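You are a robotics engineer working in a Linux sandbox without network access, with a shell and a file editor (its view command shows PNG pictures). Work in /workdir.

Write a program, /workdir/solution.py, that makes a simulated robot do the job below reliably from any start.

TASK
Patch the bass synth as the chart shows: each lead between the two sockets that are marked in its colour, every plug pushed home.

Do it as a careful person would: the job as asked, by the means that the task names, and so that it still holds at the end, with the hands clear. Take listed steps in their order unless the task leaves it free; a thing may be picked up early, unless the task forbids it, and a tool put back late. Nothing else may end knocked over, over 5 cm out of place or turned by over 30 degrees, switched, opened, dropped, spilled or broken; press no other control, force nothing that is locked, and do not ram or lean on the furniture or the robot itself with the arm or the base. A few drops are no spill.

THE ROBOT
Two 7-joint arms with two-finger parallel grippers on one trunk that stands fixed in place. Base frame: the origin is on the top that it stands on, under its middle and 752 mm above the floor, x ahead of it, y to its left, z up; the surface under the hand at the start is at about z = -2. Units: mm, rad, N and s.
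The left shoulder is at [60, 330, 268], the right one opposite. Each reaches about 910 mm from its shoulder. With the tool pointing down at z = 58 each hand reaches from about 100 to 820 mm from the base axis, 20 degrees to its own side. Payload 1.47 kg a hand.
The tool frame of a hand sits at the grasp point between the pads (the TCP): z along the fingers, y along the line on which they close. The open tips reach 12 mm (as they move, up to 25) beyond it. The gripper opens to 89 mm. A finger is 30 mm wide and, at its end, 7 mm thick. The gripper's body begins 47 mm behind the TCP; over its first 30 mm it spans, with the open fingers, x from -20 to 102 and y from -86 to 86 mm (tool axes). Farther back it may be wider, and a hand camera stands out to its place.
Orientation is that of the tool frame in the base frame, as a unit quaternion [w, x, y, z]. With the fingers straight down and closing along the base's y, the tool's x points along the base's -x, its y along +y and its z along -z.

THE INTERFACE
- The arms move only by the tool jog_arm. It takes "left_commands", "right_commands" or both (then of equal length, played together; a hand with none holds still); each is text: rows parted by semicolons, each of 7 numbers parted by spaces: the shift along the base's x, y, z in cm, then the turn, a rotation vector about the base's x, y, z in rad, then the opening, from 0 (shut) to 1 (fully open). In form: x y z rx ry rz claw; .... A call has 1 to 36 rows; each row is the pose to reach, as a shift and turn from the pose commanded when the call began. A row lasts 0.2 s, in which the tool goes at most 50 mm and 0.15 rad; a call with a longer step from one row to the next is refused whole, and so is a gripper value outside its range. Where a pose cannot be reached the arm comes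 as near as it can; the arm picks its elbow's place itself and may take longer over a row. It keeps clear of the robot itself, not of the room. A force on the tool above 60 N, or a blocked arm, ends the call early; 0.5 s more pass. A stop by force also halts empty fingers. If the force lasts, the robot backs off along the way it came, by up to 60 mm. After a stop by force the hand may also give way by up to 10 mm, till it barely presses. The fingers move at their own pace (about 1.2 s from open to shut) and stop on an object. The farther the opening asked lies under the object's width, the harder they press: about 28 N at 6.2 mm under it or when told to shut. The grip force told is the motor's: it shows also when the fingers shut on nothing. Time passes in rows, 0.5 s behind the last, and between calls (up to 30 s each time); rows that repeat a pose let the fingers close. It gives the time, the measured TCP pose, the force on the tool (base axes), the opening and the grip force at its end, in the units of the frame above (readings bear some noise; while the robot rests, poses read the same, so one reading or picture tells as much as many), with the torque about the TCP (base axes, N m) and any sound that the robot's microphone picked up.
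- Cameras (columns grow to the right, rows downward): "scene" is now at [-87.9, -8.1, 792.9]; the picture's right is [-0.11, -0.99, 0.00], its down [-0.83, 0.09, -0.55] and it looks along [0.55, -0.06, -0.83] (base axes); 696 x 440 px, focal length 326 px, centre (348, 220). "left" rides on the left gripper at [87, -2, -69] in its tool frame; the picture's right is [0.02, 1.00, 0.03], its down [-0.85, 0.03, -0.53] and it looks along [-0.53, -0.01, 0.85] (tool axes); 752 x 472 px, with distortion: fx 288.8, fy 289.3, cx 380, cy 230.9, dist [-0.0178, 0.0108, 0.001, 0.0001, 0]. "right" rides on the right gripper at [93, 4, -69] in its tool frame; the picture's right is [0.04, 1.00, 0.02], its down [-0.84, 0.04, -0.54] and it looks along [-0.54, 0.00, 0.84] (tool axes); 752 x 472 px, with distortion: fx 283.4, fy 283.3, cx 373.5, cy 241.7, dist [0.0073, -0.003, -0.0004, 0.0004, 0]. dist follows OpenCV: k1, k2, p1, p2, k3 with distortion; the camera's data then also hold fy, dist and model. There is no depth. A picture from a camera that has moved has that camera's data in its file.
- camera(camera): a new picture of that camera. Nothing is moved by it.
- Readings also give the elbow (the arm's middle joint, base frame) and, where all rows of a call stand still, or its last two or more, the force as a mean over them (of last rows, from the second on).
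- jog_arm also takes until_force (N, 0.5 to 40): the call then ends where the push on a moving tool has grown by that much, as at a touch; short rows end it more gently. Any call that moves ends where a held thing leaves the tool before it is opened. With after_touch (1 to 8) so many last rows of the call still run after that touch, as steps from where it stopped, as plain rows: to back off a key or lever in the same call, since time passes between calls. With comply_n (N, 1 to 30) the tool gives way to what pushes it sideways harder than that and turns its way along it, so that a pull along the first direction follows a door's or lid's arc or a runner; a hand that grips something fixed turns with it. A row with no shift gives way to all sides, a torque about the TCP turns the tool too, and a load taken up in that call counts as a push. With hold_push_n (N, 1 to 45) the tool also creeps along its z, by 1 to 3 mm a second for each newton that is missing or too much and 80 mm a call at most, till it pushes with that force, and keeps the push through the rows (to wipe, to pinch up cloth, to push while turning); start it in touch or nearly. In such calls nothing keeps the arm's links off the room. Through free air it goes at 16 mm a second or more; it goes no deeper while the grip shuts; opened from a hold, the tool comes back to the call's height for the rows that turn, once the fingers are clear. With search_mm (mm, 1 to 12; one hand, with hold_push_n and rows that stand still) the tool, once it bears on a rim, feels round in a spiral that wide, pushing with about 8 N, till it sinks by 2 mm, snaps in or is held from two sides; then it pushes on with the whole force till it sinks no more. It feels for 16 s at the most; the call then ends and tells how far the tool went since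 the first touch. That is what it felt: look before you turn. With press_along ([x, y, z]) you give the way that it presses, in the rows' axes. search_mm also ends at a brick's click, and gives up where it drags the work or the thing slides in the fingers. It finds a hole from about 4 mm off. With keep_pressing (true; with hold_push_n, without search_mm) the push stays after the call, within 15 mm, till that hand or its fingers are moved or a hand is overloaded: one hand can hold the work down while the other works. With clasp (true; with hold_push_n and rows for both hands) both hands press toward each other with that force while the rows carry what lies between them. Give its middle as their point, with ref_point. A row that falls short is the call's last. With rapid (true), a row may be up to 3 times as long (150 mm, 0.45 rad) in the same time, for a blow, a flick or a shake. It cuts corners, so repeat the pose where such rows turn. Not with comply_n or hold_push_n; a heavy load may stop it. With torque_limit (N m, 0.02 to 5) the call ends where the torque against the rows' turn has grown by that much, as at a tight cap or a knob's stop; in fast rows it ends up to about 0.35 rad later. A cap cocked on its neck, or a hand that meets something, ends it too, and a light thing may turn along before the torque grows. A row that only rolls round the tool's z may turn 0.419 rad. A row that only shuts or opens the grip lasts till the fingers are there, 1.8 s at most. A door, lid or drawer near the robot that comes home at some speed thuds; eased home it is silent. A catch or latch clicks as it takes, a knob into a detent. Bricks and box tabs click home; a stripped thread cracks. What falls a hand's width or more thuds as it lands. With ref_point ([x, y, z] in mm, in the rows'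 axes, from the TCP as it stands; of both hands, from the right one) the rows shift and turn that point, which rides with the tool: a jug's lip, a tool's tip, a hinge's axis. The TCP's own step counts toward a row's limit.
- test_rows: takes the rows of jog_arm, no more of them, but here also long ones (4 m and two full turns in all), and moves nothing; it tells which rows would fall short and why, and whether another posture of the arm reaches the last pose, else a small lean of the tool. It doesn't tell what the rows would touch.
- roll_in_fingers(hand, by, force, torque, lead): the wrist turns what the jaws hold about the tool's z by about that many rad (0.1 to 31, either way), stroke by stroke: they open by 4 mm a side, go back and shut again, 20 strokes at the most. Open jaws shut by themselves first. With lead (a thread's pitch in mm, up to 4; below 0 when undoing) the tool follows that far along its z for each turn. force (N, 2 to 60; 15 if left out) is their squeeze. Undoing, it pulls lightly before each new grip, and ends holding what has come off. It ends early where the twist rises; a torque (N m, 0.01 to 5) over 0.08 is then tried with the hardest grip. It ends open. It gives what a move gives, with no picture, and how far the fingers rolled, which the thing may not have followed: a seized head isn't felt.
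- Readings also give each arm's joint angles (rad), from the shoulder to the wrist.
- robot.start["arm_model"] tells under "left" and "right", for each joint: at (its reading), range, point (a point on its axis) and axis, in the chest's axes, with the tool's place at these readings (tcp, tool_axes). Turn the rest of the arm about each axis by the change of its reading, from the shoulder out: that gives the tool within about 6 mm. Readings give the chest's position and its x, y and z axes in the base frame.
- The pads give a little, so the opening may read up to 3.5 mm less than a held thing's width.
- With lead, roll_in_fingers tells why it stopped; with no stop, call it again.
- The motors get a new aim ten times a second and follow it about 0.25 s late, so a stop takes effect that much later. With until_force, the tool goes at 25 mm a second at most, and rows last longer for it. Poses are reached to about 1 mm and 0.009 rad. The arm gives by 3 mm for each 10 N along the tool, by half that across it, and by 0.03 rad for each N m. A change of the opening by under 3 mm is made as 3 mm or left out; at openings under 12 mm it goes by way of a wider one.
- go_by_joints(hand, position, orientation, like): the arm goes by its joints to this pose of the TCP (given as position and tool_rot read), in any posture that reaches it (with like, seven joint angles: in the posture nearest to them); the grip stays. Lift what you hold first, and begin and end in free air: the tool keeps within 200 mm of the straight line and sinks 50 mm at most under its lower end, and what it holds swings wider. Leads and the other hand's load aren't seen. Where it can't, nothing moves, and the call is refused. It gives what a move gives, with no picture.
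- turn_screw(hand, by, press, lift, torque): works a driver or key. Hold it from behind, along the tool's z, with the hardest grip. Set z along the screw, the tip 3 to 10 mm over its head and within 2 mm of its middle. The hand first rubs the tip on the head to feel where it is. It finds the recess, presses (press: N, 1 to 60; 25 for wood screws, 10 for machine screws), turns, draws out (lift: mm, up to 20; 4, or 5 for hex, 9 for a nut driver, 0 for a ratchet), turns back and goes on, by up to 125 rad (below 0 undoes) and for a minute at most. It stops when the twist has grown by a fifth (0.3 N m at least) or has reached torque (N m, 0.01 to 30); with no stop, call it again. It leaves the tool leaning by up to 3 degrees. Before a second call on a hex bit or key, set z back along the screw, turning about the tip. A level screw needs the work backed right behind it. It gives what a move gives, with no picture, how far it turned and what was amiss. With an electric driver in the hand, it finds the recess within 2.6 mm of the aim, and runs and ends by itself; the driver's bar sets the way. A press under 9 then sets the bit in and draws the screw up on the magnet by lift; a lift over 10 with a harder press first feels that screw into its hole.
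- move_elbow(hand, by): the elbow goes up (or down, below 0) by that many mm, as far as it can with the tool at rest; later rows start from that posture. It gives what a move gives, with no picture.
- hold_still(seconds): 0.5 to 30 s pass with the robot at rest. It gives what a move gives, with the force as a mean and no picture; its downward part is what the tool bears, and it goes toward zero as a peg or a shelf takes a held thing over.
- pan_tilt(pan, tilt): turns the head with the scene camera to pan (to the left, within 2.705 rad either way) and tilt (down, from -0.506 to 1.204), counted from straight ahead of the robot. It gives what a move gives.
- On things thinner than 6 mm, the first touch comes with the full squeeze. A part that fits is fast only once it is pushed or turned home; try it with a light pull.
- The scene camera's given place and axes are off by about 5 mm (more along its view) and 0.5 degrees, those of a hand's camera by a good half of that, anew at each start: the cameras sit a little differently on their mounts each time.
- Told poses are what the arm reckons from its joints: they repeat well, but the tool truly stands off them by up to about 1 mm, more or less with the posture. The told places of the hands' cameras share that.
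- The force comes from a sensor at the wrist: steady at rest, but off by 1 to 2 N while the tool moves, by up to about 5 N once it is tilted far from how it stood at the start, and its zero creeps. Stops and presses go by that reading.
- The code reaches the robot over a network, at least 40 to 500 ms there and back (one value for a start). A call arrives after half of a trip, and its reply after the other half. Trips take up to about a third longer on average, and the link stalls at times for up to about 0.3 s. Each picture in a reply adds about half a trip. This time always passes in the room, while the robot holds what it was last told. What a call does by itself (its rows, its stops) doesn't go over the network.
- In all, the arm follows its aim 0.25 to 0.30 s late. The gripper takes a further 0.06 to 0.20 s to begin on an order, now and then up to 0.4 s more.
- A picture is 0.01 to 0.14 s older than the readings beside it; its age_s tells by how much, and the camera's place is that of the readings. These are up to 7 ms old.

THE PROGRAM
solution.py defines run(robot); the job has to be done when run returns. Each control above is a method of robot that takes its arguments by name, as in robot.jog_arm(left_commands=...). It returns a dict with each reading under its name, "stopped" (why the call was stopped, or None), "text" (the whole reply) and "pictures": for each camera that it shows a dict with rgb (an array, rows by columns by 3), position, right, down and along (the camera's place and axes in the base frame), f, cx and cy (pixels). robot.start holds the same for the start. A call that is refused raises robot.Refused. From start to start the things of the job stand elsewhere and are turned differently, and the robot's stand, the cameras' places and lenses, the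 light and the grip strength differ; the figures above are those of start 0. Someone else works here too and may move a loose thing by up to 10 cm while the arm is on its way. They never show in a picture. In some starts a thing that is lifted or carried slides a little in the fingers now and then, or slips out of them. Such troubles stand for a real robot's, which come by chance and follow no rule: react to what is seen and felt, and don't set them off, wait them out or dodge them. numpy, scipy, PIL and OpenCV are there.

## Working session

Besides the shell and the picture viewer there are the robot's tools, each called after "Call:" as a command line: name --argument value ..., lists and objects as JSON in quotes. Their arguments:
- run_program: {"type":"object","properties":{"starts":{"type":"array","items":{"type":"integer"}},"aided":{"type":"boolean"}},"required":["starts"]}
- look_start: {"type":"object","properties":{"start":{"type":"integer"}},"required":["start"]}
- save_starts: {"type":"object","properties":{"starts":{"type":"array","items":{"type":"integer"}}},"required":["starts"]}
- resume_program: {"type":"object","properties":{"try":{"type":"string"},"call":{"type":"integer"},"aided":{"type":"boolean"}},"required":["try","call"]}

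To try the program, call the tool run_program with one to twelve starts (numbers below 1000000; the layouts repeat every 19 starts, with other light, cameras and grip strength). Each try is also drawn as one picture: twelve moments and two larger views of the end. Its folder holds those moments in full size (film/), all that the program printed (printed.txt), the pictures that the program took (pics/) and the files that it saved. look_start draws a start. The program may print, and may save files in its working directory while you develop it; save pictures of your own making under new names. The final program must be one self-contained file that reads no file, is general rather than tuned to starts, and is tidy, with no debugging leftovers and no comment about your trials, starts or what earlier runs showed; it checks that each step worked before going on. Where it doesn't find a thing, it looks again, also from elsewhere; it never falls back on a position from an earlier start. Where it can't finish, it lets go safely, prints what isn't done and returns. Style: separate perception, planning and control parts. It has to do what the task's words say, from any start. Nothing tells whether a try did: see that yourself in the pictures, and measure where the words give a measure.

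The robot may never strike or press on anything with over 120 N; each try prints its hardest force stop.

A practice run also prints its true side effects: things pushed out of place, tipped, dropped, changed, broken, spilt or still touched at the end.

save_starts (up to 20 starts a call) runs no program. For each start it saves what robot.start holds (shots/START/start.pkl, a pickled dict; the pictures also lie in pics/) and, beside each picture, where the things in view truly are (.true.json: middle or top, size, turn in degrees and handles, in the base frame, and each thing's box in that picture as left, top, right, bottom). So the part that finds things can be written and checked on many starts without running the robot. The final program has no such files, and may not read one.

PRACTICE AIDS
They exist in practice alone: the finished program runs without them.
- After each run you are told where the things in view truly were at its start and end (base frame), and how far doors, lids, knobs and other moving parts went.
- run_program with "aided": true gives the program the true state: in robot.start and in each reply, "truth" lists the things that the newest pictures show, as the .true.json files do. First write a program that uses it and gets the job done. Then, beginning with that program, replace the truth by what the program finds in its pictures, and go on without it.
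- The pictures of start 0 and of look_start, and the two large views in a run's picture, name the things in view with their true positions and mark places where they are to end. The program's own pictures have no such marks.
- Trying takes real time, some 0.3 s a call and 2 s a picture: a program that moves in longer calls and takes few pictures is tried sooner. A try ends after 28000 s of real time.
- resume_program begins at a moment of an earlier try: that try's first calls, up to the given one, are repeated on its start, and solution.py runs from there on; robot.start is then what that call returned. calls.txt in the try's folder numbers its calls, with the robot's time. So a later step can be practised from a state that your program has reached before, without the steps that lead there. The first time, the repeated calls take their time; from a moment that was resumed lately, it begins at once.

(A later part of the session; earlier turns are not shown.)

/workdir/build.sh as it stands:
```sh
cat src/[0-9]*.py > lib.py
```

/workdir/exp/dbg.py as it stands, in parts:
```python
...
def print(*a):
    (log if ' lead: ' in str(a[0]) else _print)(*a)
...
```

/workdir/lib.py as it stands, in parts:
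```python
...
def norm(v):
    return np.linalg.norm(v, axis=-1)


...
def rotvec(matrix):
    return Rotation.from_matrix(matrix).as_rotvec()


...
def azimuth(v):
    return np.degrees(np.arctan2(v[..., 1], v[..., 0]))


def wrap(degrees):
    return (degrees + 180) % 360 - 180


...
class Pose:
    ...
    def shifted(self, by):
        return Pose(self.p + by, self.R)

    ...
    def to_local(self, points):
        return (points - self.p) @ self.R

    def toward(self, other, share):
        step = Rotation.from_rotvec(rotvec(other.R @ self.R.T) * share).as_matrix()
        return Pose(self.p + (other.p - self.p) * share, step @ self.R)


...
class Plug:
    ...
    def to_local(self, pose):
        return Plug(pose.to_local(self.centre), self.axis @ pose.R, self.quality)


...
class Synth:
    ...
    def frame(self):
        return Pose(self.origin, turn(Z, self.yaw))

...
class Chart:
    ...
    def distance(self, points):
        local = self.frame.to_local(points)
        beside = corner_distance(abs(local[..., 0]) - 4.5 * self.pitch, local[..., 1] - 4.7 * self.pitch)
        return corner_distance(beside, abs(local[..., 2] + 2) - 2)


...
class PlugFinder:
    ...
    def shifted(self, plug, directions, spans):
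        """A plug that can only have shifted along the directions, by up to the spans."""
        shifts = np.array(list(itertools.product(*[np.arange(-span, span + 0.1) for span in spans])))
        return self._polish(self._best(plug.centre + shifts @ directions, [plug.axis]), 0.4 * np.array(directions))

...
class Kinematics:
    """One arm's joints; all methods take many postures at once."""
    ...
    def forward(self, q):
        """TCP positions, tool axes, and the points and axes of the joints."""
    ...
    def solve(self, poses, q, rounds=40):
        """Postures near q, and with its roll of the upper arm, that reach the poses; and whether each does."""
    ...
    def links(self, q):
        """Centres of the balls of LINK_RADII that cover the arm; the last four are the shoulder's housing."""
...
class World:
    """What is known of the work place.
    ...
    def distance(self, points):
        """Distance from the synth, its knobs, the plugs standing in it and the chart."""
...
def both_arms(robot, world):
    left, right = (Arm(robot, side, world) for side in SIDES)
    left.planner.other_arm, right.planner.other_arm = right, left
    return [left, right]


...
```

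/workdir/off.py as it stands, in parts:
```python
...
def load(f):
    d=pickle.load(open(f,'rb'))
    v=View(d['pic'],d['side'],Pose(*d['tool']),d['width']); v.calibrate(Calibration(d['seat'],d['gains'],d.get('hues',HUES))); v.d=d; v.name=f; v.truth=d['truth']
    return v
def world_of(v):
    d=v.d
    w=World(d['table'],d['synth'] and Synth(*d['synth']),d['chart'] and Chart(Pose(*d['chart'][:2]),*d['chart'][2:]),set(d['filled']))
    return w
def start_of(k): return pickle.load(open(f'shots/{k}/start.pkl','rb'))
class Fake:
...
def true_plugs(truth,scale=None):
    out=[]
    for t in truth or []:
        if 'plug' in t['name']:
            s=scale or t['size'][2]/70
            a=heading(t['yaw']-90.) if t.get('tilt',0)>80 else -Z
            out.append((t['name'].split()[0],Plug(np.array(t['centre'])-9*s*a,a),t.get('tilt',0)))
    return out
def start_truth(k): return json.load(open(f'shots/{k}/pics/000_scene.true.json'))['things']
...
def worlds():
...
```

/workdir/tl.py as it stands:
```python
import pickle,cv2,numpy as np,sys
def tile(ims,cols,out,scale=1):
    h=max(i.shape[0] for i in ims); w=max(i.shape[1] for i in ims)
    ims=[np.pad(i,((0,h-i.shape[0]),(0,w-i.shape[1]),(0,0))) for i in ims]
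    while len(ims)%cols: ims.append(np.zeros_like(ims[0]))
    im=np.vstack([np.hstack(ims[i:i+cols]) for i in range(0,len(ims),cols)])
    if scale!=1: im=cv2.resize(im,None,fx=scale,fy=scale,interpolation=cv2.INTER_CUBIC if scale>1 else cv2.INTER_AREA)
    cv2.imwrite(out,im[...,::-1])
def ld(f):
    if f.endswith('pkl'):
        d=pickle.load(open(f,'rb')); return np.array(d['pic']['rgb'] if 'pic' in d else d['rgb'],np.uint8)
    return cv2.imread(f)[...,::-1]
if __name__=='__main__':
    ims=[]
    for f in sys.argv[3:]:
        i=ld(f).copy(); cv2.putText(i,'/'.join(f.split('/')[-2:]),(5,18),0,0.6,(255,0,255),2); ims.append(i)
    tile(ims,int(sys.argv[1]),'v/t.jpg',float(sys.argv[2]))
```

```bash
cd /workdir && qq() { awk -v a=$2 -v b=$3 '/^#[0-9]+/{n=substr($1,2)+0} n>=a && n<=b' runs/017_start$1/log.txt | grep " q \[" | sed -e 's/ F \[[^]]*\] w [0-9.]*//; s/{[^}]*}//; s/\[.hardest.*//; s/ other \[.*//; s/Grasp(.*roll [-0-9]*)//; s/<travel//' | cut -c1-150; }; qq 198 690 746; echo; qq 196 410 432; echo; qq 202 300 357; echo; qq 202 640 660
```

```text
#691 1489.5 l swing<find_loose_plug [412.3, 478.2, 241.9] q [ 0.2 -0.6 -0.6  2.6 -0.3  0.8 -0.2] dq 0.00  
   > travel = Course(cost 0.8 None q [ 0.2 -0.6 -0.6  2.6 -0.3  0.8 -0.2] z [ 0.3  0.  -0.9])
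#693 1491.8 l swing<find_loose_plug [352.4, 388.7, 242.6] q [ 0.4 -1.1 -0.5  2.8 -0.5  1.   0.2] dq 0.03  
   > travel = Course(cost 1.2 None q [ 0.4 -1.1 -0.5  2.8 -0.6  1.1  0.3] z [ 0.3  0.  -0.9])
#696 1501.2 l swing<pick_up [411.0, 437.3, 149.7] q [ 1.7 -0.3 -2.4  2.2  0.6  1.4 -2.5] dq 0.13  
   > travel = Course(cost 1.3  q [ 1.8 -0.3 -2.6  2.2  0.6  1.5 -2.5] z [ 0.1 -0.9 -0.5])
   > travel = Course(cost 1.1 None q [ 0.7 -0.5 -1.1  1.4  0.9  1.7 -1.2] z [ 0.5 -0.8 -0.3])
#708 1569.3 r swing<park [320.1, -479.9, 339.6] q [-0.5 -0.6 -0.   2.3 -0.   1.5 -1.6] dq 0.04  
   > travel = Course(cost -1.6 None q [-0.5 -0.6  0.   2.3  0.   1.5 -1.6] z [ 0.  0. -1.])
   > travel = Course(cost 0.0 None q [ 0.6 -0.3 -0.   1.7  1.3  0.5 -1.3] z [ 0.5 -0.9 -0. ])
   > travel = Course(cost 0.0 None q [ 0.7 -0.2 -0.   1.7  1.3  0.4 -1.2] z [ 0.5 -0.9 -0. ])
   > travel = Course(cost 5.3 None q [ 1.9 -0.5 -2.6  1.3  0.5  2.  -2.2] z [-0.  -0.9 -0.5])
#723 1712.3 l swing<find_loose_plug [414.2, 479.5, 242.8] q [ 0.2 -0.6 -0.6  2.6 -0.3  0.8 -0.2] dq 0.01  
   > travel = Course(cost 0.8 None q [ 0.2 -0.6 -0.6  2.6 -0.3  0.8 -0.2] z [ 0.3  0.  -0.9])
#725 1714.5 l swing<find_loose_plug [354.4, 390.3, 242.9] q [ 0.4 -1.1 -0.5  2.8 -0.5  1.   0.2] dq 0.04  
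   > travel = Course(cost 1.2 None q [ 0.4 -1.1 -0.5  2.8 -0.6  1.   0.2] z [ 0.3  0.  -0.9])
#728 1722.8 l swing<pick_up [405.3, 399.1, 285.6] q [ 1.2 -0.6 -1.6  2.   0.2  1.7 -1. ] dq 0.02  
#729 1725.4 l swing<pick_up [456.2, 408.2, 149.2] q [ 1.8 -0.3 -2.4  2.3  0.9  1.3 -2.4] dq 0.14  
   > travel = Course(cost 1.2  q [ 1.9 -0.2 -2.6  2.3  0.9  1.3 -2.5] z [ 0.3 -0.8 -0.5])
   > travel = Course(cost 0.5 None q [ 0.2 -0.1 -0.9  1.3  1.3  1.9 -1.3] z [ 0.5 -0.8 -0.3])
   > travel = Course(cost 0.0 None q [ 0.6 -0.3 -0.   1.7  1.3  0.5 -1.3] z [ 0.5 -0.9 -0. ])
#744 1825.2 r swing<hand_over [384.1, -113.2, 386.5] q [ 0.9 -0.8 -0.2  2.4 -0.4  0.9 -2.7] dq 0.01  
   > travel = Course(cost 3.8 189.94 q [ 0.9 -0.8 -0.2  2.4 -0.4  0.9 -2.7] z [ 0.5  0.2 -0.8])

   > travel = Course(cost 0.7 None q [ 0.3 -0.3 -0.9  1.1  0.9  2.  -1.1] z [ 0.4 -0.7 -0.5])
#414 945.8 r swing<hand_over [419.4, -308.2, 176.4] q [ 0.8  0.  -1.   2.2  0.5  1.4 -0.3] dq 0.21  
#415 949.3 r swing<hand_over [451.1, -106.7, 386.5] q [ 2.4  0.7 -2.4  2.2  1.   1.3  1.9] dq 0.06  
   > travel = Course(cost 4.3 224.54 q [ 2.5  0.7 -2.4  2.2  1.   1.3  1.9] z [ 0.3  0.5 -0.8])
   > travel = Course(cost 1.6 None q [ 1.9  0.4 -2.4  1.6  1.3  1.5 -1.2] z [ 0.5 -0.7 -0.5])

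   > travel = Course(cost 0.0 None q [ 0.1  0.2 -0.   1.2  1.2  1.  -1.2] z [ 0.5  0.8 -0.3])
   > travel = Course(cost 0.0 173.54 q [ 0.5 -0.1  0.1  2.3 -0.6  0.5 -2.2] z [ 0.6 -0.1 -0.8])
#347 794.2 l swing<park [319.9, 480.7, 339.4] q [-0.5 -0.6 -0.   2.3 -0.   1.5 -2.6] dq 0.05  
   > travel = Course(cost -1.6 None q [-0.5 -0.6 -0.   2.3 -0.   1.5 -2.6] z [ 0.  0. -1.])
   > travel = Course(cost 0.0 173.58 q [ 0.8 -0.2  0.1  2.2 -0.6  0.8 -1.9] z [ 0.5 -0.1 -0.9])

   > travel = Course(cost 0.7 None q [ 0.4 -0.4 -0.8  1.1  0.8  1.9 -1. ] z [ 0.4  0.8 -0.5])
#647 1500.3 l swing<hand_over [388.6, 100.1, 386.0] q [ 0.9 -0.7 -0.2  2.4 -0.3  0.9 -2.8] dq 0.01  
   > travel = Course(cost 1.5 167.57 q [ 0.9 -0.7 -0.2  2.4 -0.3  0.9 -2.8] z [ 0.5 -0.3 -0.8])
```

```bash
cd /workdir && cat > tq.py <<'E'
import pickle,glob,sys,numpy as np
np.set_printoptions(suppress=True,precision=2,linewidth=200)
d=sys.argv[1]; a,b=map(int,sys.argv[2:4])
for f in sorted(glob.glob(d+'/v*.pkl')):
    n=int(f.split('/v')[-1][:4])
    if a<=n<=b and 'take' not in f:
        x=pickle.load(open(f,'rb')); print(f.split('/')[-1][:-4].ljust(22),x['side'][0],x['tool'][0].round(),x['q'],'z',x['tool'][1][:,2].round(1))
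E
python3 tq.py runs/017_start198 725 830; python3 tq.py runs/017_start202 280 360;  python3 tq.py runs/017_start196 400 440
```

```text
v0726_find_loose_plug  l [354. 390. 243.] [ 0.36 -1.06 -0.52  2.8  -0.54  1.02  0.22] z [ 0.3  0.  -0.9]
v0731_pick_up          l [455. 407.  70.] [ 1.84 -0.48 -2.47  2.29  0.8   1.05 -2.52] z [ 0.3 -0.8 -0.5]
v0745_watch            r [ 384. -113.  386.] [ 0.91 -0.76 -0.19  2.44 -0.38  0.9  -2.7 ] z [ 0.5  0.2 -0.8]
v0747_watch            r [353. -17. 387.] [ 0.83 -0.5   0.14  2.24 -0.41  1.   -2.19] z [ 0.5  0.1 -0.8]
v0749_watch            r [ 384. -114.  387.] [ 0.91 -0.76 -0.19  2.44 -0.37  0.91 -2.71] z [ 0.5  0.2 -0.8]
v0752_catch            r [464. -16. 306.] [ 0.74 -0.21  0.02  2.24 -0.55  0.69 -2.21] z [ 0.6  0.1 -0.8]
v0754_catch            r [464. -16. 306.] [ 0.74 -0.21  0.02  2.24 -0.55  0.69 -2.21] z [ 0.6  0.1 -0.8]
v0755_hand_over        l [492. -46. 707.] [ 1.92  0.93 -2.29  1.72  2.19  1.32 -1.1 ] z [ 0.5 -0.9  0. ]
v0761_insert           r [457. 217. 257.] [ 0.95  0.47  0.17  1.48 -0.71  0.97 -1.78] z [ 0.6  0.  -0.8]
v0791_push_home        r [517. 219.  88.] [ 0.78  0.84  0.23  1.31 -0.62  0.82 -1.9 ] z [ 0.4  0.  -0.9]
v0794_ease             r [475. 214. 151.] [ 0.82  0.65  0.24  1.45 -0.57  0.88 -1.89] z [ 0.4  0.  -0.9]
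v0795_ease             l [667. 350. 377.] [ 0.53  0.68 -1.27  1.84  2.09  1.99 -2.01] z [ 0.5 -0.9  0. ]
v0800_ease             r [511. 216. 161.] [ 0.79  0.72  0.24  1.31 -0.56  0.93 -1.97] z [ 0.4  0.  -0.9]
v0801_ease             l [667. 350. 377.] [ 0.53  0.67 -1.27  1.84  2.09  1.99 -2.01] z [ 0.5 -0.9  0. ]
v0805_ease             r [510. 225. 153.] [ 0.81  0.76  0.24  1.27 -0.56  0.94 -1.96] z [ 0.4  0.  -0.9]
v0806_ease             l [667. 350. 377.] [ 0.53  0.67 -1.27  1.84  2.09  1.99 -2.01] z [ 0.5 -0.9  0. ]
v0809_ease             r [508. 223. 157.] [ 0.8   0.75  0.24  1.28 -0.56  0.94 -1.97] z [ 0.4  0.  -0.9]
v0810_ease             l [667. 350. 377.] [ 0.53  0.67 -1.27  1.84  2.09  1.99 -2.01] z [ 0.5 -0.9  0. ]
v0819_insert           l [389. 202. 259.] [ 0.89 -0.88 -0.41  2.77 -0.73  0.81 -2.33] z [ 0.5 -0.1 -0.9]
v0280_find_loose_plug  r [ 344. -251.  235.] [ 0.32 -0.94  0.03  2.85 -0.12  0.91  0.39] z [ 0.3 -0.  -0.9]
v0285_pick_up          r [ 402. -268.   63.] [ 2.56 -0.9  -2.36  1.71 -0.21  1.77 -2.62] z [-0.9  0.1 -0.5]
v0296_watch            l [429. 124. 386.] [ 0.75 -0.63 -0.16  2.37 -0.29  0.83 -2.78] z [ 0.5 -0.2 -0.8]
v0298_watch            l [403.  27. 386.] [ 0.67 -0.41  0.18  2.18 -0.39  0.95 -2.24] z [ 0.6 -0.1 -0.8]
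v0300_watch            l [429. 124. 386.] [ 0.76 -0.63 -0.16  2.38 -0.3   0.82 -2.79] z [ 0.5 -0.2 -0.8]
v0303_catch            l [519.  46. 342.] [ 0.62 -0.14  0.04  2.06 -0.46  0.78 -2.36] z [ 0.6 -0.  -0.8]
v0305_catch            l [519.  46. 342.] [ 0.62 -0.14  0.04  2.06 -0.46  0.78 -2.36] z [ 0.6 -0.  -0.8]
v0306_hand_over        r [554.  83. 746.] [ 1.31  0.77 -2.03  0.95  2.06  1.42 -0.74] z [ 0.5  0.8 -0.3]
v0310_insert           l [523.  51. 258.] [ 0.58 -0.09  0.02  2.25 -0.57  0.5  -2.22] z [ 0.6 -0.1 -0.8]
v0344_push_home        l [589.  45.  92.] [ 0.34  0.44  0.17  2.   -0.52  0.4  -2.33] z [ 0.4 -0.1 -0.9]
v0350_ease             r [ 519. -169.  109.] [ 0.69  0.44 -0.62  1.93  0.76  1.24 -1.64] z [-0.3  0.4 -0.9]
v0357_insert           r [445. -25. 260.] [ 1.09 -0.16 -0.26  2.24 -0.64  0.84 -1.82] z [ 0.5 -0.1 -0.9]
v0404_pick_up          l [370. 386.  64.] [ 1.7  -0.44 -2.4   2.4   0.56  1.17 -2.61] z [ 0.  -0.9 -0.5]
v0416_watch            r [ 451. -107.  386.] [ 2.42  0.7  -2.4   2.16  1.01  1.32  1.9 ] z [ 0.3  0.5 -0.8]
v0418_watch            r [371. -46. 385.] [ 2.56  1.09 -2.4   2.29  1.09  1.35  2.31] z [ 0.4  0.4 -0.8]
v0420_watch            r [ 452. -108.  386.] [ 2.4   0.71 -2.39  2.15  1.01  1.34  1.9 ] z [ 0.3  0.5 -0.8]
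v0423_catch            r [468.   7. 333.] [ 2.31  0.88 -2.01  2.13  1.19  1.07  2.28] z [ 0.4  0.4 -0.8]
v0425_catch            r [468.   8. 333.] [ 2.31  0.88 -2.01  2.13  1.19  1.07  2.28] z [ 0.4  0.4 -0.8]
v0426_hand_over        l [510. -33. 726.] [ 1.33  0.67 -2.1   0.9   1.85  1.72 -0.7 ] z [ 0.4 -0.8 -0.5]
v0432_ease             r [455.  77. 342.] [ 1.66  0.51 -1.12  1.34  0.3   1.5   0.01] z [ 0.1 -0.1 -1. ]
v0433_ease             l [545. 276. 621.] [ 1.36  0.57 -2.29  1.57  1.61  1.89 -1.32] z [ 0.5 -0.7 -0.5]
v0439_ease             r [457.  68. 359.] [ 1.63  0.47 -1.08  1.31  0.25  1.53 -0.14] z [ 0.1 -0.1 -1. ]
v0440_ease             l [564. 253. 637.] [ 1.33  0.54 -2.2   1.47  1.61  1.83 -1.25] z [ 0.5 -0.7 -0.5]
```

```bash
cd /workdir && cat > t20.py <<'E'
from off import *
np.set_printoptions(precision=2)
def jac(K,q):
    p,R,pts,ax=K.forward(q[None]); return p[0],R[0],np.concatenate([np.cross(ax[0],p[0]-pts[0])/300,ax[0]],1).T,pts[0]
def follow(K,q,poses,W=np.ones(7)):
    p,R,_,_=jac(K,q); a=Pose(p,R)
    for b in poses:
        n=int(max(norm(b.p-a.p)/15,norm(rotvec(b.R@a.R.T))/.06))+1
        for k in range(n):
            g=a.toward(b,(k+1)/n)
            for _ in range(2):
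                p,R,J,_=jac(K,q); e=np.r_[(g.p-p)/300,rotvec(g.R@R.T)]
                q=np.clip(q+W*(J.T@np.linalg.solve((J*W)@J.T+1e-4*np.eye(6),e)),K.low,K.high)
        a=b
    return q
if __name__=='__main__':
  for d in sys.argv[1:]:
    k=int(d.split('start')[1])%19; arms={a.side:a for a in both_arms(Fake(k),World(0))}
    last={}
    for f in sorted(glob.glob(d+'/v*.pkl')):
        x=pickle.load(open(f,'rb')); s=x['side']; kind=f.split('/')[-1][6:-4]
        if kind=='hand_over' and last.get(s,[0])[0]=='pick_up':
            y=last[s][1]; K=arms[s].kinematics; A=Pose(*y['tool']); B=Pose(*x['tool'])
            q=follow(K,y['q'],[A.shifted(80*Z),Pose(np.r_[A.p[:2],B.p[2]],B.R),B])
            print(f[-30:-14],s[0],y['q'],'->',x['q'],'pinv',q,'elbow',jac(K,x['q'])[3][3].round(),jac(K,q)[3][3].round())
        last[s]=(kind,x)
E
python3 t20.py runs/017_start{202,207,196}; python3 -c "
from off import *
m=start_of(0)['arm_model']
for s in m: print(s,np.array(m[s]['range']).tolist()); print(np.array(m[s]['point']).tolist())"
```

```text
7_start202/v0056 r [ 2.6  -1.09 -2.24  1.49 -0.3   1.88 -2.5 ] -> [ 1.31  0.79 -2.18  1.11  2.15  1.6  -0.81] pinv [ 1.37  0.73 -2.1   1.11  2.04  1.54 -0.83] elbow [ 150. -159.  495.] [ 140. -167.  504.]
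7_start202/v0165 l [-0.33  0.85  0.02  1.5   0.86  1.5  -2.45] -> [ 0.1   0.12  0.69  1.26  0.85  0.34 -0.9 ] pinv [ 0.09  0.12  0.7   1.26  0.85  0.34 -0.9 ] elbow [131. 289. 554.] [131. 289. 554.]
7_start202/v0306 r [ 2.56 -0.9  -2.36  1.71 -0.21  1.77 -2.62] -> [ 1.31  0.77 -2.03  0.95  2.06  1.42 -0.74] pinv [ 1.33  0.73 -1.98  0.95  1.99  1.39 -0.75] elbow [ 154. -162.  495.] [ 149. -165.  499.]
7_start202/v0437 l [-0.45  0.49  0.07  2.14  0.92  1.3  -2.64] -> [-0.11  0.07  0.61  1.14  0.72  0.84 -0.73] pinv [-0.23  0.07  0.75  1.14  0.7   0.83 -0.72] elbow [126. 307. 557.] [126. 309. 558.]
7_start202/v0553 l [-0.54  0.25  0.11  2.53  1.05  1.18 -2.76] -> [-0.31  0.08  0.85  1.14  0.67  0.82 -0.7 ] pinv [-0.48  0.1   1.05  1.14  0.62  0.81 -0.68] elbow [129. 311. 557.] [131. 315. 557.]
7_start202/v0660 r [ 2.11 -0.79 -2.31  1.95 -0.16  1.64 -2.61] -> [ 1.07  0.65 -1.99  0.59  1.98  1.69 -0.53] pinv [ 1.07  0.66 -2.02  0.6   2.01  1.7  -0.53] elbow [ 179. -212.  514.] [ 179. -211.  514.]
7_start207/v0076 r [-0.5   0.68  0.03  1.77  0.85  1.45 -2.55] -> [-0.29 -0.14  0.66  1.46  1.39  0.69 -1.22] pinv [-0.35 -0.15  0.71  1.46  1.4   0.7  -1.22] elbow [  69. -299.  564.] [  68. -296.  564.]
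7_start207/v0184 l [-0.31  0.62 -0.02  1.87  0.93  1.39 -2.56] -> [ 0.22  0.23  0.53  1.    0.41  0.71 -0.51] pinv [ 0.2   0.23  0.56  1.    0.39  0.71 -0.5 ] elbow [162. 280. 543.] [163. 280. 543.]
7_start207/v0299 r [ 0.36  0.95 -0.54  1.35  0.15  1.89  2.77] -> [ 0.14  0.21  0.61  1.03  0.42  0.72 -0.53] pinv [ 0.86  1.19 -2.75  1.04  3.05  1.71 -0.36] elbow [ 159. -286.  545.] [ 240. -151.  423.]
7_start207/v0458 r [-0.2   0.55  0.02  2.03  1.63  0.89 -2.48] -> [ 0.27  0.11  0.5   1.28  0.94  0.35 -0.96] pinv [ 0.29  0.11  0.47  1.27  0.94  0.36 -0.96] elbow [ 128. -285.  554.] [ 128. -284.  554.]
7_start207/v0562 l [-0.38  0.11  0.02  2.71  1.23  1.13 -2.79] -> [-0.29 -0.01  0.75  1.24  0.81  0.83 -0.78] pinv [-0.43 -0.01  0.89  1.24  0.82  0.84 -0.78] elbow [104. 306. 561.] [104. 305. 561.]
7_start207/v0683 r [ 0.11  0.94 -0.56  1.42  0.16  1.92  2.77] -> [ 0.16  0.23  0.61  0.81  0.21  1.15 -0.35] pinv [-2.09 -2.02 -3.05 -0.05 -3.05 -1.66  3.05] elbow [ 163. -283.  543.] [ 176. -120.   92.]
7_start196/v0056 r [-0.01  0.93  0.44  1.41  0.    1.86 -2.73] -> [-0.    0.12  0.83  1.19  0.32  0.61 -0.41] pinv [-1.32 -0.41  1.53  1.12  1.26  0.93 -0.75] elbow [ 130. -291.  555.] [  83. -205.  538.]
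7_start196/v0161 l [ 2.08 -0.76 -2.5   1.89  0.58  1.13 -2.32] -> [ 1.84  0.65 -2.21  1.37  1.75  1.4  -0.94] pinv [ 1.88  0.61 -2.2   1.36  1.69  1.35 -0.94] elbow [ 60. 172. 521.] [ 56. 180. 526.]
7_start196/v0293 r [-0.11  0.89  0.51  1.52 -0.09  1.84 -2.77] -> [-0.18  0.15  1.06  1.19  0.24  0.6  -0.37] pinv [-1.37 -0.54  1.37  1.11  1.49  1.06 -0.78] elbow [ 138. -298.  554.] [  83. -181.  525.]
7_start196/v0426 l [ 1.7  -0.44 -2.4   2.4   0.56  1.17 -2.61] -> [ 1.33  0.67 -2.1   0.9   1.85  1.72 -0.7 ] pinv [ 1.35  0.64 -2.06  0.9   1.79  1.69 -0.7 ] elbow [143. 185. 515.] [139. 188. 518.]
7_start196/v0508 r [ 0.63  0.71 -0.54  1.84  0.07  1.7   2.79] -> [ 0.74  0.09 -0.01  1.19  0.53  0.64 -0.52] pinv [ 3.05 -2.02 -2.72 -0.05 -2.73 -1.66  3.05] elbow [ 117. -278.  556.] [ 303. -330.   97.]
left [[-3.05433, 3.05433], [-2.02458, 2.05949], [-3.05433, 3.05433], [-0.05236, 3.15905], [-3.05433, 3.05433], [-1.65806, 3.10669], [-3.05433, 3.05433]]
[[60.0, 330.0, 0.0], [60.0, 330.0, 0.0], [90.7, 314.2, 291.0], [131.2, 281.3, 284.9], [403.6, 62.0, 316.1], [403.6, 62.0, 316.1], [462.5, 14.1, 219.1]]
right [[-3.05433, 3.05433], [-2.02458, 2.05949], [-3.05433, 3.05433], [-0.05236, 3.15905], [-3.05433, 3.05433], [-1.65806, 3.10669], [-3.05433, 3.05433]]
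[[60.0, -330.0, 0.0], [60.0, -330.0, 0.0], [13.0, -237.5, 274.1], [61.3, -252.9, 287.5], [384.2, -387.8, 258.1], [384.2, -387.8, 258.1], [452.5, -421.0, 161.0]]
```

```bash
cd /workdir && cat > mkworlds.py <<'E'
from off import *
import re
D={}
for d in sorted(glob.glob('runs/01[1-7]_*')):
    k=int(d.split('start')[1])%19
    fs=[f for f in sorted(glob.glob(d+'/v*.pkl')) if 'view_' not in f]
    if not fs: continue
    x=pickle.load(open(fs[0],'rb'))
    if not x['chart']: continue
    D[k]={n:x[n] for n in ('table','synth','chart')}; D[k]['filled']=set()
for k in D:
    P={}
    for cam in ('scene','left','right'):
        for c,p,t in true_plugs(json.load(open(f'shots/{k}/pics/000_{cam}.true.json'))['things']):
            if all(norm(p.centre-o[0])>3 for o in P.get(c,[])): P.setdefault(c,[]).append((p.centre,p.axis))
    T=start_truth(k); sy=[t for t in T if 'synth' in t['name']][0]
    D[k]['plugs']=P
    class V: d=D[k]
    w=world_of(V); a=both_arms(Fake(k),w)
    print(k,w.synth.origin.round(),'%.0f %.2f'%(w.synth.yaw,w.scale),sy['centre'],{c[0]:len(v) for c,v in P.items()},'chart-shoulder',[round(float(w.chart.distance(x.kinematics.points[0]))) for x in a])
    for x in a:
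      if w.chart.distance(x.kinematics.points[0])<150:
        for q2 in (-0.6,0,0.6):
            q=np.array([[q1,q2,0,2,0,1,0] for q1 in np.arange(-1,2.6,.25)])
            L=x.kinematics.links(q); print('    ',x.side,q2,(w.chart.distance(L)-12-Kinematics.LINK_RADII)[:,-4:].min(1).round())
pickle.dump(D,open('v/worlds.pkl','wb'))
E
python3 mkworlds.py
```

```text
Traceback (most recent call last):
  File "/workdir/mkworlds.py", line 16, in <module>
    T=start_truth(k); sy=[t for t in T if 'synth' in t['name']][0]
                         ~~~~~~~~~~~~~~~~~~~~~~~~~~~~~~~~~~~~~~^^^
IndexError: list index out of range
```

```bash
cd /workdir && sed -i "s/    T=start_truth(k); sy=.*//; s/sy\['centre'\],//" mkworlds.py && python3 mkworlds.py; python3 -c "
from off import *
print([t['name'] for t in start_truth(0)])"
```

```text
1 [526.  34.  53.] -10 0.98 {'r': 2, 'y': 2, 'g': 2, 'b': 2, 'o': 2} chart-shoulder [104, 179]
     left -0.6 [ -2. -12. -17. -10.   5.  23.  41.  58.  74.  88. 100. 110. 118. 123. 126.]
     left 0 [  1. -12. -17. -10.   5.  23.  41.  58.  74.  88. 100. 110. 118. 123. 126.]
     left 0.6 [  1. -12. -17. -10.   1.  12.  28.  45.  62.  78.  92. 105. 116. 123. 126.]
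14 [534.  72.  58.] -5 0.95 {'r': 2, 'y': 2, 'g': 2, 'b': 2, 'o': 2} chart-shoulder [163, 114]
     right -0.6 [  5.  -0.  -7.  -5.   6.  22.  40.  57.  74.  90. 104. 115. 124. 131. 135.]
     right 0 [ 16.   2.  -7.  -5.   6.  22.  40.  57.  74.  90. 104. 115. 124. 131. 135.]
     right 0.6 [ 16.   2.  -7.  -5.   1.   9.  24.  41.  57.  74.  91. 106. 119. 128. 135.]
5 [549. -30.  63.] 2 1.04 {'r': 2, 'y': 2, 'g': 2, 'b': 2, 'o': 2} chart-shoulder [176, 156]
7 [ 548. -131.   63.] -4 1.03 {'r': 2, 'y': 2, 'g': 2, 'b': 2, 'o': 2} chart-shoulder [165, 144]
     right -0.6 [ 27.  24.  23.  30.  44.  60.  78.  96. 113. 128. 141. 151. 159. 164. 166.]
     right 0 [ 33.  24.  23.  30.  44.  60.  78.  96. 113. 128. 141. 151. 159. 164. 166.]
     right 0.6 [ 33.  24.  23.  26.  32.  44.  56.  73.  91. 110. 128. 143. 155. 163. 166.]
0 [528. -67.  60.] -2 0.99 {'r': 2, 'y': 2, 'g': 2, 'b': 2, 'o': 2} chart-shoulder [148, 172]
     left -0.6 [ 31.  27.  27.  35.  49.  65.  83. 101. 118. 132. 145. 156. 163. 168. 170.]
     left 0 [ 35.  27.  27.  35.  49.  65.  83. 101. 118. 132. 145. 156. 163. 168. 170.]
     left 0.6 [ 35.  27.  27.  31.  37.  49.  62.  78.  97. 115. 133. 148. 159. 168. 170.]
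10 [538.   1.  57.] 10 1.03 {'r': 2, 'y': 2, 'g': 2, 'b': 2, 'o': 2} chart-shoulder [152, 138]
     right -0.6 [ 20.  16.  21.  34.  50.  68.  86. 103. 118. 131. 142. 151. 157. 159. 159.]
     right 0 [ 20.  16.  21.  34.  50.  68.  86. 103. 118. 131. 142. 151. 157. 159. 159.]
     right 0.6 [ 20.  16.  21.  27.  38.  53.  68.  85. 103. 120. 135. 147. 156. 159. 159.]
11 [ 474. -166.   51.] -10 0.94 {'r': 2, 'y': 2, 'g': 2, 'b': 2, 'o': 2} chart-shoulder [132, 130]
     left -0.6 [ 21.  14.  10.  15.  27.  43.  61.  79.  96. 111. 124. 136. 144. 150. 153.]
     left 0 [ 27.  14.  10.  15.  27.  43.  61.  79.  96. 111. 124. 136. 144. 150. 153.]
     left 0.6 [ 27.  14.  10.  15.  21.  31.  47.  62.  79.  97. 114. 128. 140. 149. 153.]
     right -0.6 [ 23.  16.  10.  10.  18.  33.  51.  68.  86. 102. 117. 129. 139. 146. 151.]
     right 0 [ 33.  18.  10.  10.  18.  33.  51.  68.  86. 102. 117. 129. 139. 146. 151.]
     right 0.6 [ 33.  18.  10.  10.  17.  24.  37.  52.  68.  86. 103. 120. 133. 143. 151.]
2 [578.  59.  53.] 4 0.94 {'r': 2, 'y': 2, 'g': 2, 'b': 2, 'o': 2} chart-shoulder [190, 149]
     right -0.6 [ 27.  28.  38.  52.  69.  87. 105. 121. 136. 148. 158. 165. 169. 171. 169.]
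     right 0 [ 27.  28.  38.  52.  69.  87. 105. 121. 136. 148. 158. 165. 169. 171. 169.]
     right 0.6 [ 27.  28.  32.  39.  51.  64.  81. 100. 119. 136. 151. 162. 169. 171. 169.]
3 [549. -24.  64.] -0 1.01 {'r': 2, 'y': 2, 'g': 2, 'b': 2, 'o': 2} chart-shoulder [201, 117]
     right -0.6 [ -4.   5.  19.  35.  53.  70.  87. 103. 115. 125. 132. 137. 139. 138. 132.]
     right 0 [ -4.   5.  19.  35.  53.  70.  87. 103. 115. 125. 132. 137. 139. 138. 134.]
     right 0.6 [ -4.   1.   8.  20.  36.  49.  66.  84. 102. 118. 128. 136. 139. 138. 134.]
4 [504.  87.  58.] -5 1.04 {'r': 2, 'y': 2, 'g': 2, 'b': 2, 'o': 2} chart-shoulder [126, 154]
     left -0.6 [ 12.   5.   5.  15.  30.  48.  65.  83.  99. 113. 125. 135. 142. 146. 148.]
     left 0 [ 14.   5.   5.  15.  30.  48.  65.  83.  99. 113. 125. 135. 142. 146. 148.]
     left 0.6 [ 14.   5.   5.  12.  20.  33.  49.  65.  83. 100. 116. 129. 139. 146. 148.]
8 [490. 148.  58.] -8 0.96 {'r': 2, 'y': 2, 'g': 2, 'b': 2, 'o': 2} chart-shoulder [104, 173]
     left -0.6 [ -2.  -8. -17. -16.  -3.  14.  32.  50.  66.  81.  94. 105. 114. 121. 125.]
     left 0 [  7.  -8. -17. -16.  -3.  14.  32.  50.  66.  81.  94. 105. 114. 121. 125.]
     left 0.6 [  7.  -8. -17. -16.  -7.   3.  17.  35.  52.  69.  84.  98. 109. 119. 125.]
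9 [550. -16.  58.] -9 0.99 {'r': 2, 'y': 2, 'g': 2, 'b': 2, 'o': 2} chart-shoulder [145, 132]
     left -0.6 [ 29.  24.  25.  34.  48.  66.  84. 101. 117. 132. 144. 154. 162. 166. 167.]
     left 0 [ 31.  24.  25.  34.  48.  66.  84. 101. 117. 132. 144. 154. 162. 166. 167.]
     left 0.6 [ 31.  24.  25.  29.  37.  50.  63.  80.  98. 116. 134. 148. 159. 166. 167.]
     right -0.6 [ 25.  17.  13.  10.  17.  31.  48.  65.  83. 100. 115. 128. 138. 146. 151.]
     right 0 [ 37.  22.  13.  10.  17.  31.  48.  65.  83. 100. 115. 128. 138. 146. 151.]
     right 0.6 [ 37.  22.  13.  10.  16.  21.  33.  47.  63.  81.  99. 116. 131. 142. 151.]
6 [475. 123.  58.] 20 1.03 {'r': 2, 'y': 2, 'g': 2, 'b': 2, 'o': 2} chart-shoulder [101, 157]
     left -0.6 [  3. -10. -19. -16.  -3.  14.  32.  50.  66.  80.  93. 104. 113. 119. 122.]
     left 0 [  5. -10. -19. -16.  -3.  14.  32.  50.  66.  80.  93. 104. 113. 119. 122.]
     left 0.6 [  5. -10. -19. -16.  -3.   9.  23.  39.  55.  71.  86.  99. 110. 119. 122.]
12 [563.   4.  58.] -7 1.07 {'r': 2, 'y': 2, 'g': 2, 'b': 2, 'o': 2} chart-shoulder [175, 116]
     right -0.6 [  1.  -6.  -1.  12.  29.  47.  65.  81.  96. 109. 120. 129. 134. 138. 138.]
     right 0 [  1.  -6.  -1.  12.  29.  47.  65.  81.  96. 109. 120. 129. 134. 138. 138.]
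     right 0.6 [  1.  -6.  -1.   9.  19.  34.  51.  68.  85. 100. 114. 125. 134. 138. 138.]
13 [539.  -2.  57.] 20 0.93 {'r': 2, 'y': 2, 'g': 2, 'b': 2, 'o': 2} chart-shoulder [175, 167]
15 [557.   0.  51.] 4 0.94 {'r': 2, 'y': 2, 'g': 2, 'b': 2, 'o': 2} chart-shoulder [185, 122]
     right -0.6 [  0.   6.  19.  36.  53.  71.  88. 103. 116. 127. 135. 141. 143. 143. 140.]
     right 0 [  0.   6.  19.  36.  53.  71.  88. 103. 116. 127. 135. 141. 143. 143. 140.]
     right 0.6 [  0.   6.  14.  25.  39.  55.  71.  88. 106. 121. 132. 141. 143. 143. 140.]
16 [ 532. -149.   50.] -5 0.95 {'r': 2, 'y': 2, 'g': 2, 'b': 2, 'o': 2} chart-shoulder [154, 111]
     right -0.6 [ 14.   5.  -7. -10.  -3.  11.  29.  46.  64.  80.  94. 107. 117. 125. 130.]
     right 0 [ 22.   6.  -7. -10.  -3.  11.  29.  46.  64.  80.  94. 107. 117. 125. 130.]
     right 0.6 [ 22.   6.  -7. -10.  -3.   9.  20.  35.  52.  69.  85.  99. 112. 123. 130.]
17 [568.  14.  62.] 8 1.04 {'r': 2, 'y': 2, 'g': 2, 'b': 2, 'o': 2} chart-shoulder [154, 149]
     right -0.6 [ 26.  27.  29.  39.  54.  71.  89. 106. 122. 137. 149. 159. 165. 169. 170.]
     right 0 [ 33.  27.  29.  39.  54.  71.  89. 106. 122. 137. 149. 159. 165. 169. 170.]
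     right 0.6 [ 33.  27.  27.  27.  35.  44.  59.  77.  96. 116. 134. 150. 161. 168. 170.]
18 [519.  88.  59.] 8 1.03 {'r': 2, 'y': 2, 'g': 2, 'b': 2, 'o': 2} chart-shoulder [147, 146]
     left -0.6 [ 29.  25.  31.  43.  59.  76.  94. 111. 127. 140. 152. 160. 166. 169. 169.]
     left 0 [ 29.  25.  31.  43.  59.  76.  94. 111. 127. 140. 152. 160. 166. 169. 169.]
     left 0.6 [ 29.  25.  31.  34.  45.  57.  73.  90. 109. 127. 144. 156. 165. 169. 169.]
     right -0.6 [ 35.  28.  25.  24.  31.  45.  61.  79.  97. 114. 129. 142. 152. 160. 165.]
     right 0 [ 48.  34.  25.  24.  31.  45.  61.  79.  97. 114. 129. 142. 152. 160. 165.]
     right 0.6 [ 48.  34.  25.  24.  28.  33.  46.  57.  74.  92. 111. 129. 145. 156. 165.]
['red patch lead', 'red jack plug', 'red jack plug', 'yellow patch lead', 'yellow jack plug', 'yellow jack plug', 'green patch lead', 'green jack plug', 'green jack plug', 'blue patch lead', 'blue jack plug', 'blue jack plug', 'orange patch lead', 'orange jack plug', 'orange jack plug', 'purple patch lead']
```

```bash
cd /workdir && python3 -c "
from off import *
D=pickle.load(open('v/worlds.pkl','rb')); W=worlds()
for k in W:
    w=W[k]; F=w.synth.frame
    print(k,'chart',F.to_local(w.chart.frame.p).round(),'%.0f'%wrap(azimuth(w.chart.frame.R[:,2])-w.synth.yaw),' '.join(c[0]+':'+'/'.join('%d,%d,%d'%(*F.to_local(p)[:2],wrap(azimuth(a)-w.synth.yaw-180)) for p,a in v) for c,v in D[k]['plugs'].items()))
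"
```

```text
0 chart [-250.   65.   18.] 8 r:-38,-476,35/-62,-443,35 y:-58,-245,-34/-34,-210,-36 g:-111,-358,3/-115,-318,4 b:-137,232,95/-179,228,93 o:-63,234,92/-105,231,90
1 chart [-281.  -43.   20.] 16 r:-65,-445,-24/-48,-408,-26 y:-84,-277,11/-93,-236,9 g:-62,-353,1/-64,-312,0 b:-184,230,101/-223,221,99 o:-110,252,99/-150,245,97
2 chart [-293.  -66.   24.] -5 r:-89,-410,-5/-86,-370,-6 y:-122,-231,10/-129,-193,10 g:-167,-333,2/-168,-292,0 b:-184,237,85/-224,240,83 o:-109,275,84/-150,279,83
3 chart [-280.  -39.   17.] 4 r:-107,-460,25/-126,-423,23 y:-127,-269,0/-128,-227,-2 g:-110,-358,22/-125,-321,22 b:-182,242,74/-222,253,73 o:-101,243,96/-141,239,96
4 chart [-260.  -97.   17.] 4 r:-20,-424,23/-38,-387,21 y:-64,-237,1/-65,-194,-1 g:1,-309,13/-6,-270,12 b:-133,244,85/-173,247,83 o:-57,285,95/-98,280,95
5 chart [-291.   19.   19.] 9 r:-105,-422,26/-122,-386,26 y:-122,-247,-12/-113,-208,-13 g:-122,-338,2/-123,-297,2 b:-167,240,93/-211,238,91 o:-97,273,93/-139,270,91
6 chart [-269.   -1.   18.] -19 r:-259,-384,0/-258,-342,-1 y:-155,-239,-17/-144,-200,-19 g:-187,-308,-10/-179,-267,-10 b:-36,321,86/-77,323,84 o:30,257,74/-9,269,71
7 chart [-281.  101.   19.] -0 r:-183,-457,-26/-165,-421,-27 y:-184,-259,-28/-167,-221,-28 g:-104,-351,-4/-123,-334,8 b:-155,244,89/-195,244,88 o:-87,243,89/-128,243,88
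8 chart [-233. -144.   19.] 16 r:1,-444,-2/3,-402,-3 y:0,-249,0/1,-209,0 g:-17,-340,5/-20,-298,3 b:-153,260,89/-195,260,87 o:-76,266,102/-116,257,102
9 chart [-308.  -41.   20.] 3 r:-163,-430,29/-183,-395,29 y:-124,-246,-22/-109,-207,-23 g:-98,-332,0/-100,-293,2 b:-187,221,110/-226,206,107 o:-108,271,92/-148,269,91
10 chart [-284.   41.   16.] -5 r:-232,-413,-10/-225,-371,-13 y:-150,-246,-12/-141,-203,-15 g:-173,-316,-4/-170,-276,-4 b:-150,322,64/-189,339,60 o:-63,279,85/-104,282,85
11 chart [-269.  119.   23.] 8 r:22,-412,-2/24,-371,-4 y:-37,-237,4/-40,-196,3 g:-50,-314,7/-55,-273,6 b:-130,219,98/-171,214,96 o:-63,281,97/-104,276,94
12 chart [-296.  -74.   15.] 5 r:-190,-419,-22/-175,-381,-24 y:-110,-255,0/-111,-214,-1 g:-141,-330,3/-143,-290,2 b:-197,245,101/-237,237,100 o:-119,274,93/-159,272,92
13 chart [-246.   73.   20.] -10 r:-268,-411,-2/-266,-370,-3 y:-143,-282,-32/-109,-225,-45 g:-234,-266,-22/-218,-229,-22 b:-71,245,75/-111,256,74 o:-5,229,75/-45,239,74
14 chart [-284. -127.   25.] -0 r:-154,-460,-18/-140,-421,-20 y:-47,-285,4/-50,-244,3 g:-136,-283,8/-141,-241,7 b:-177,252,88/-218,253,87 o:-95,238,94/-136,236,93
15 chart [-302.  -23.   21.] 0 r:-143,-433,18/-155,-394,18 y:-179,-249,-8/-173,-208,-9 g:-137,-344,5/-140,-304,5 b:-186,202,102/-226,193,100 o:-107,255,91/-149,255,89
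16 chart [-309.   95.   21.] -1 r:-189,-441,4/-192,-399,2 y:-156,-266,7/-162,-224,5 g:-176,-353,8/-182,-313,6 b:-156,281,95/-197,277,93 o:-75,241,82/-117,246,81
17 chart [-303.   17.   15.] -7 r:-218,-453,-16/-207,-414,-17 y:-114,-262,-4/-111,-221,-6 g:-154,-363,9/-162,-321,7 b:-162,249,93/-203,246,92 o:-87,241,89/-129,242,87
18 chart [-280.  -51.   17.] -15 r:-179,-403,18/-192,-366,18 y:-149,-252,-5/-144,-211,-7 g:-166,-320,-6/-162,-280,-8 b:-116,320,94/-157,316,92 o:-38,273,84/-80,277,81
```

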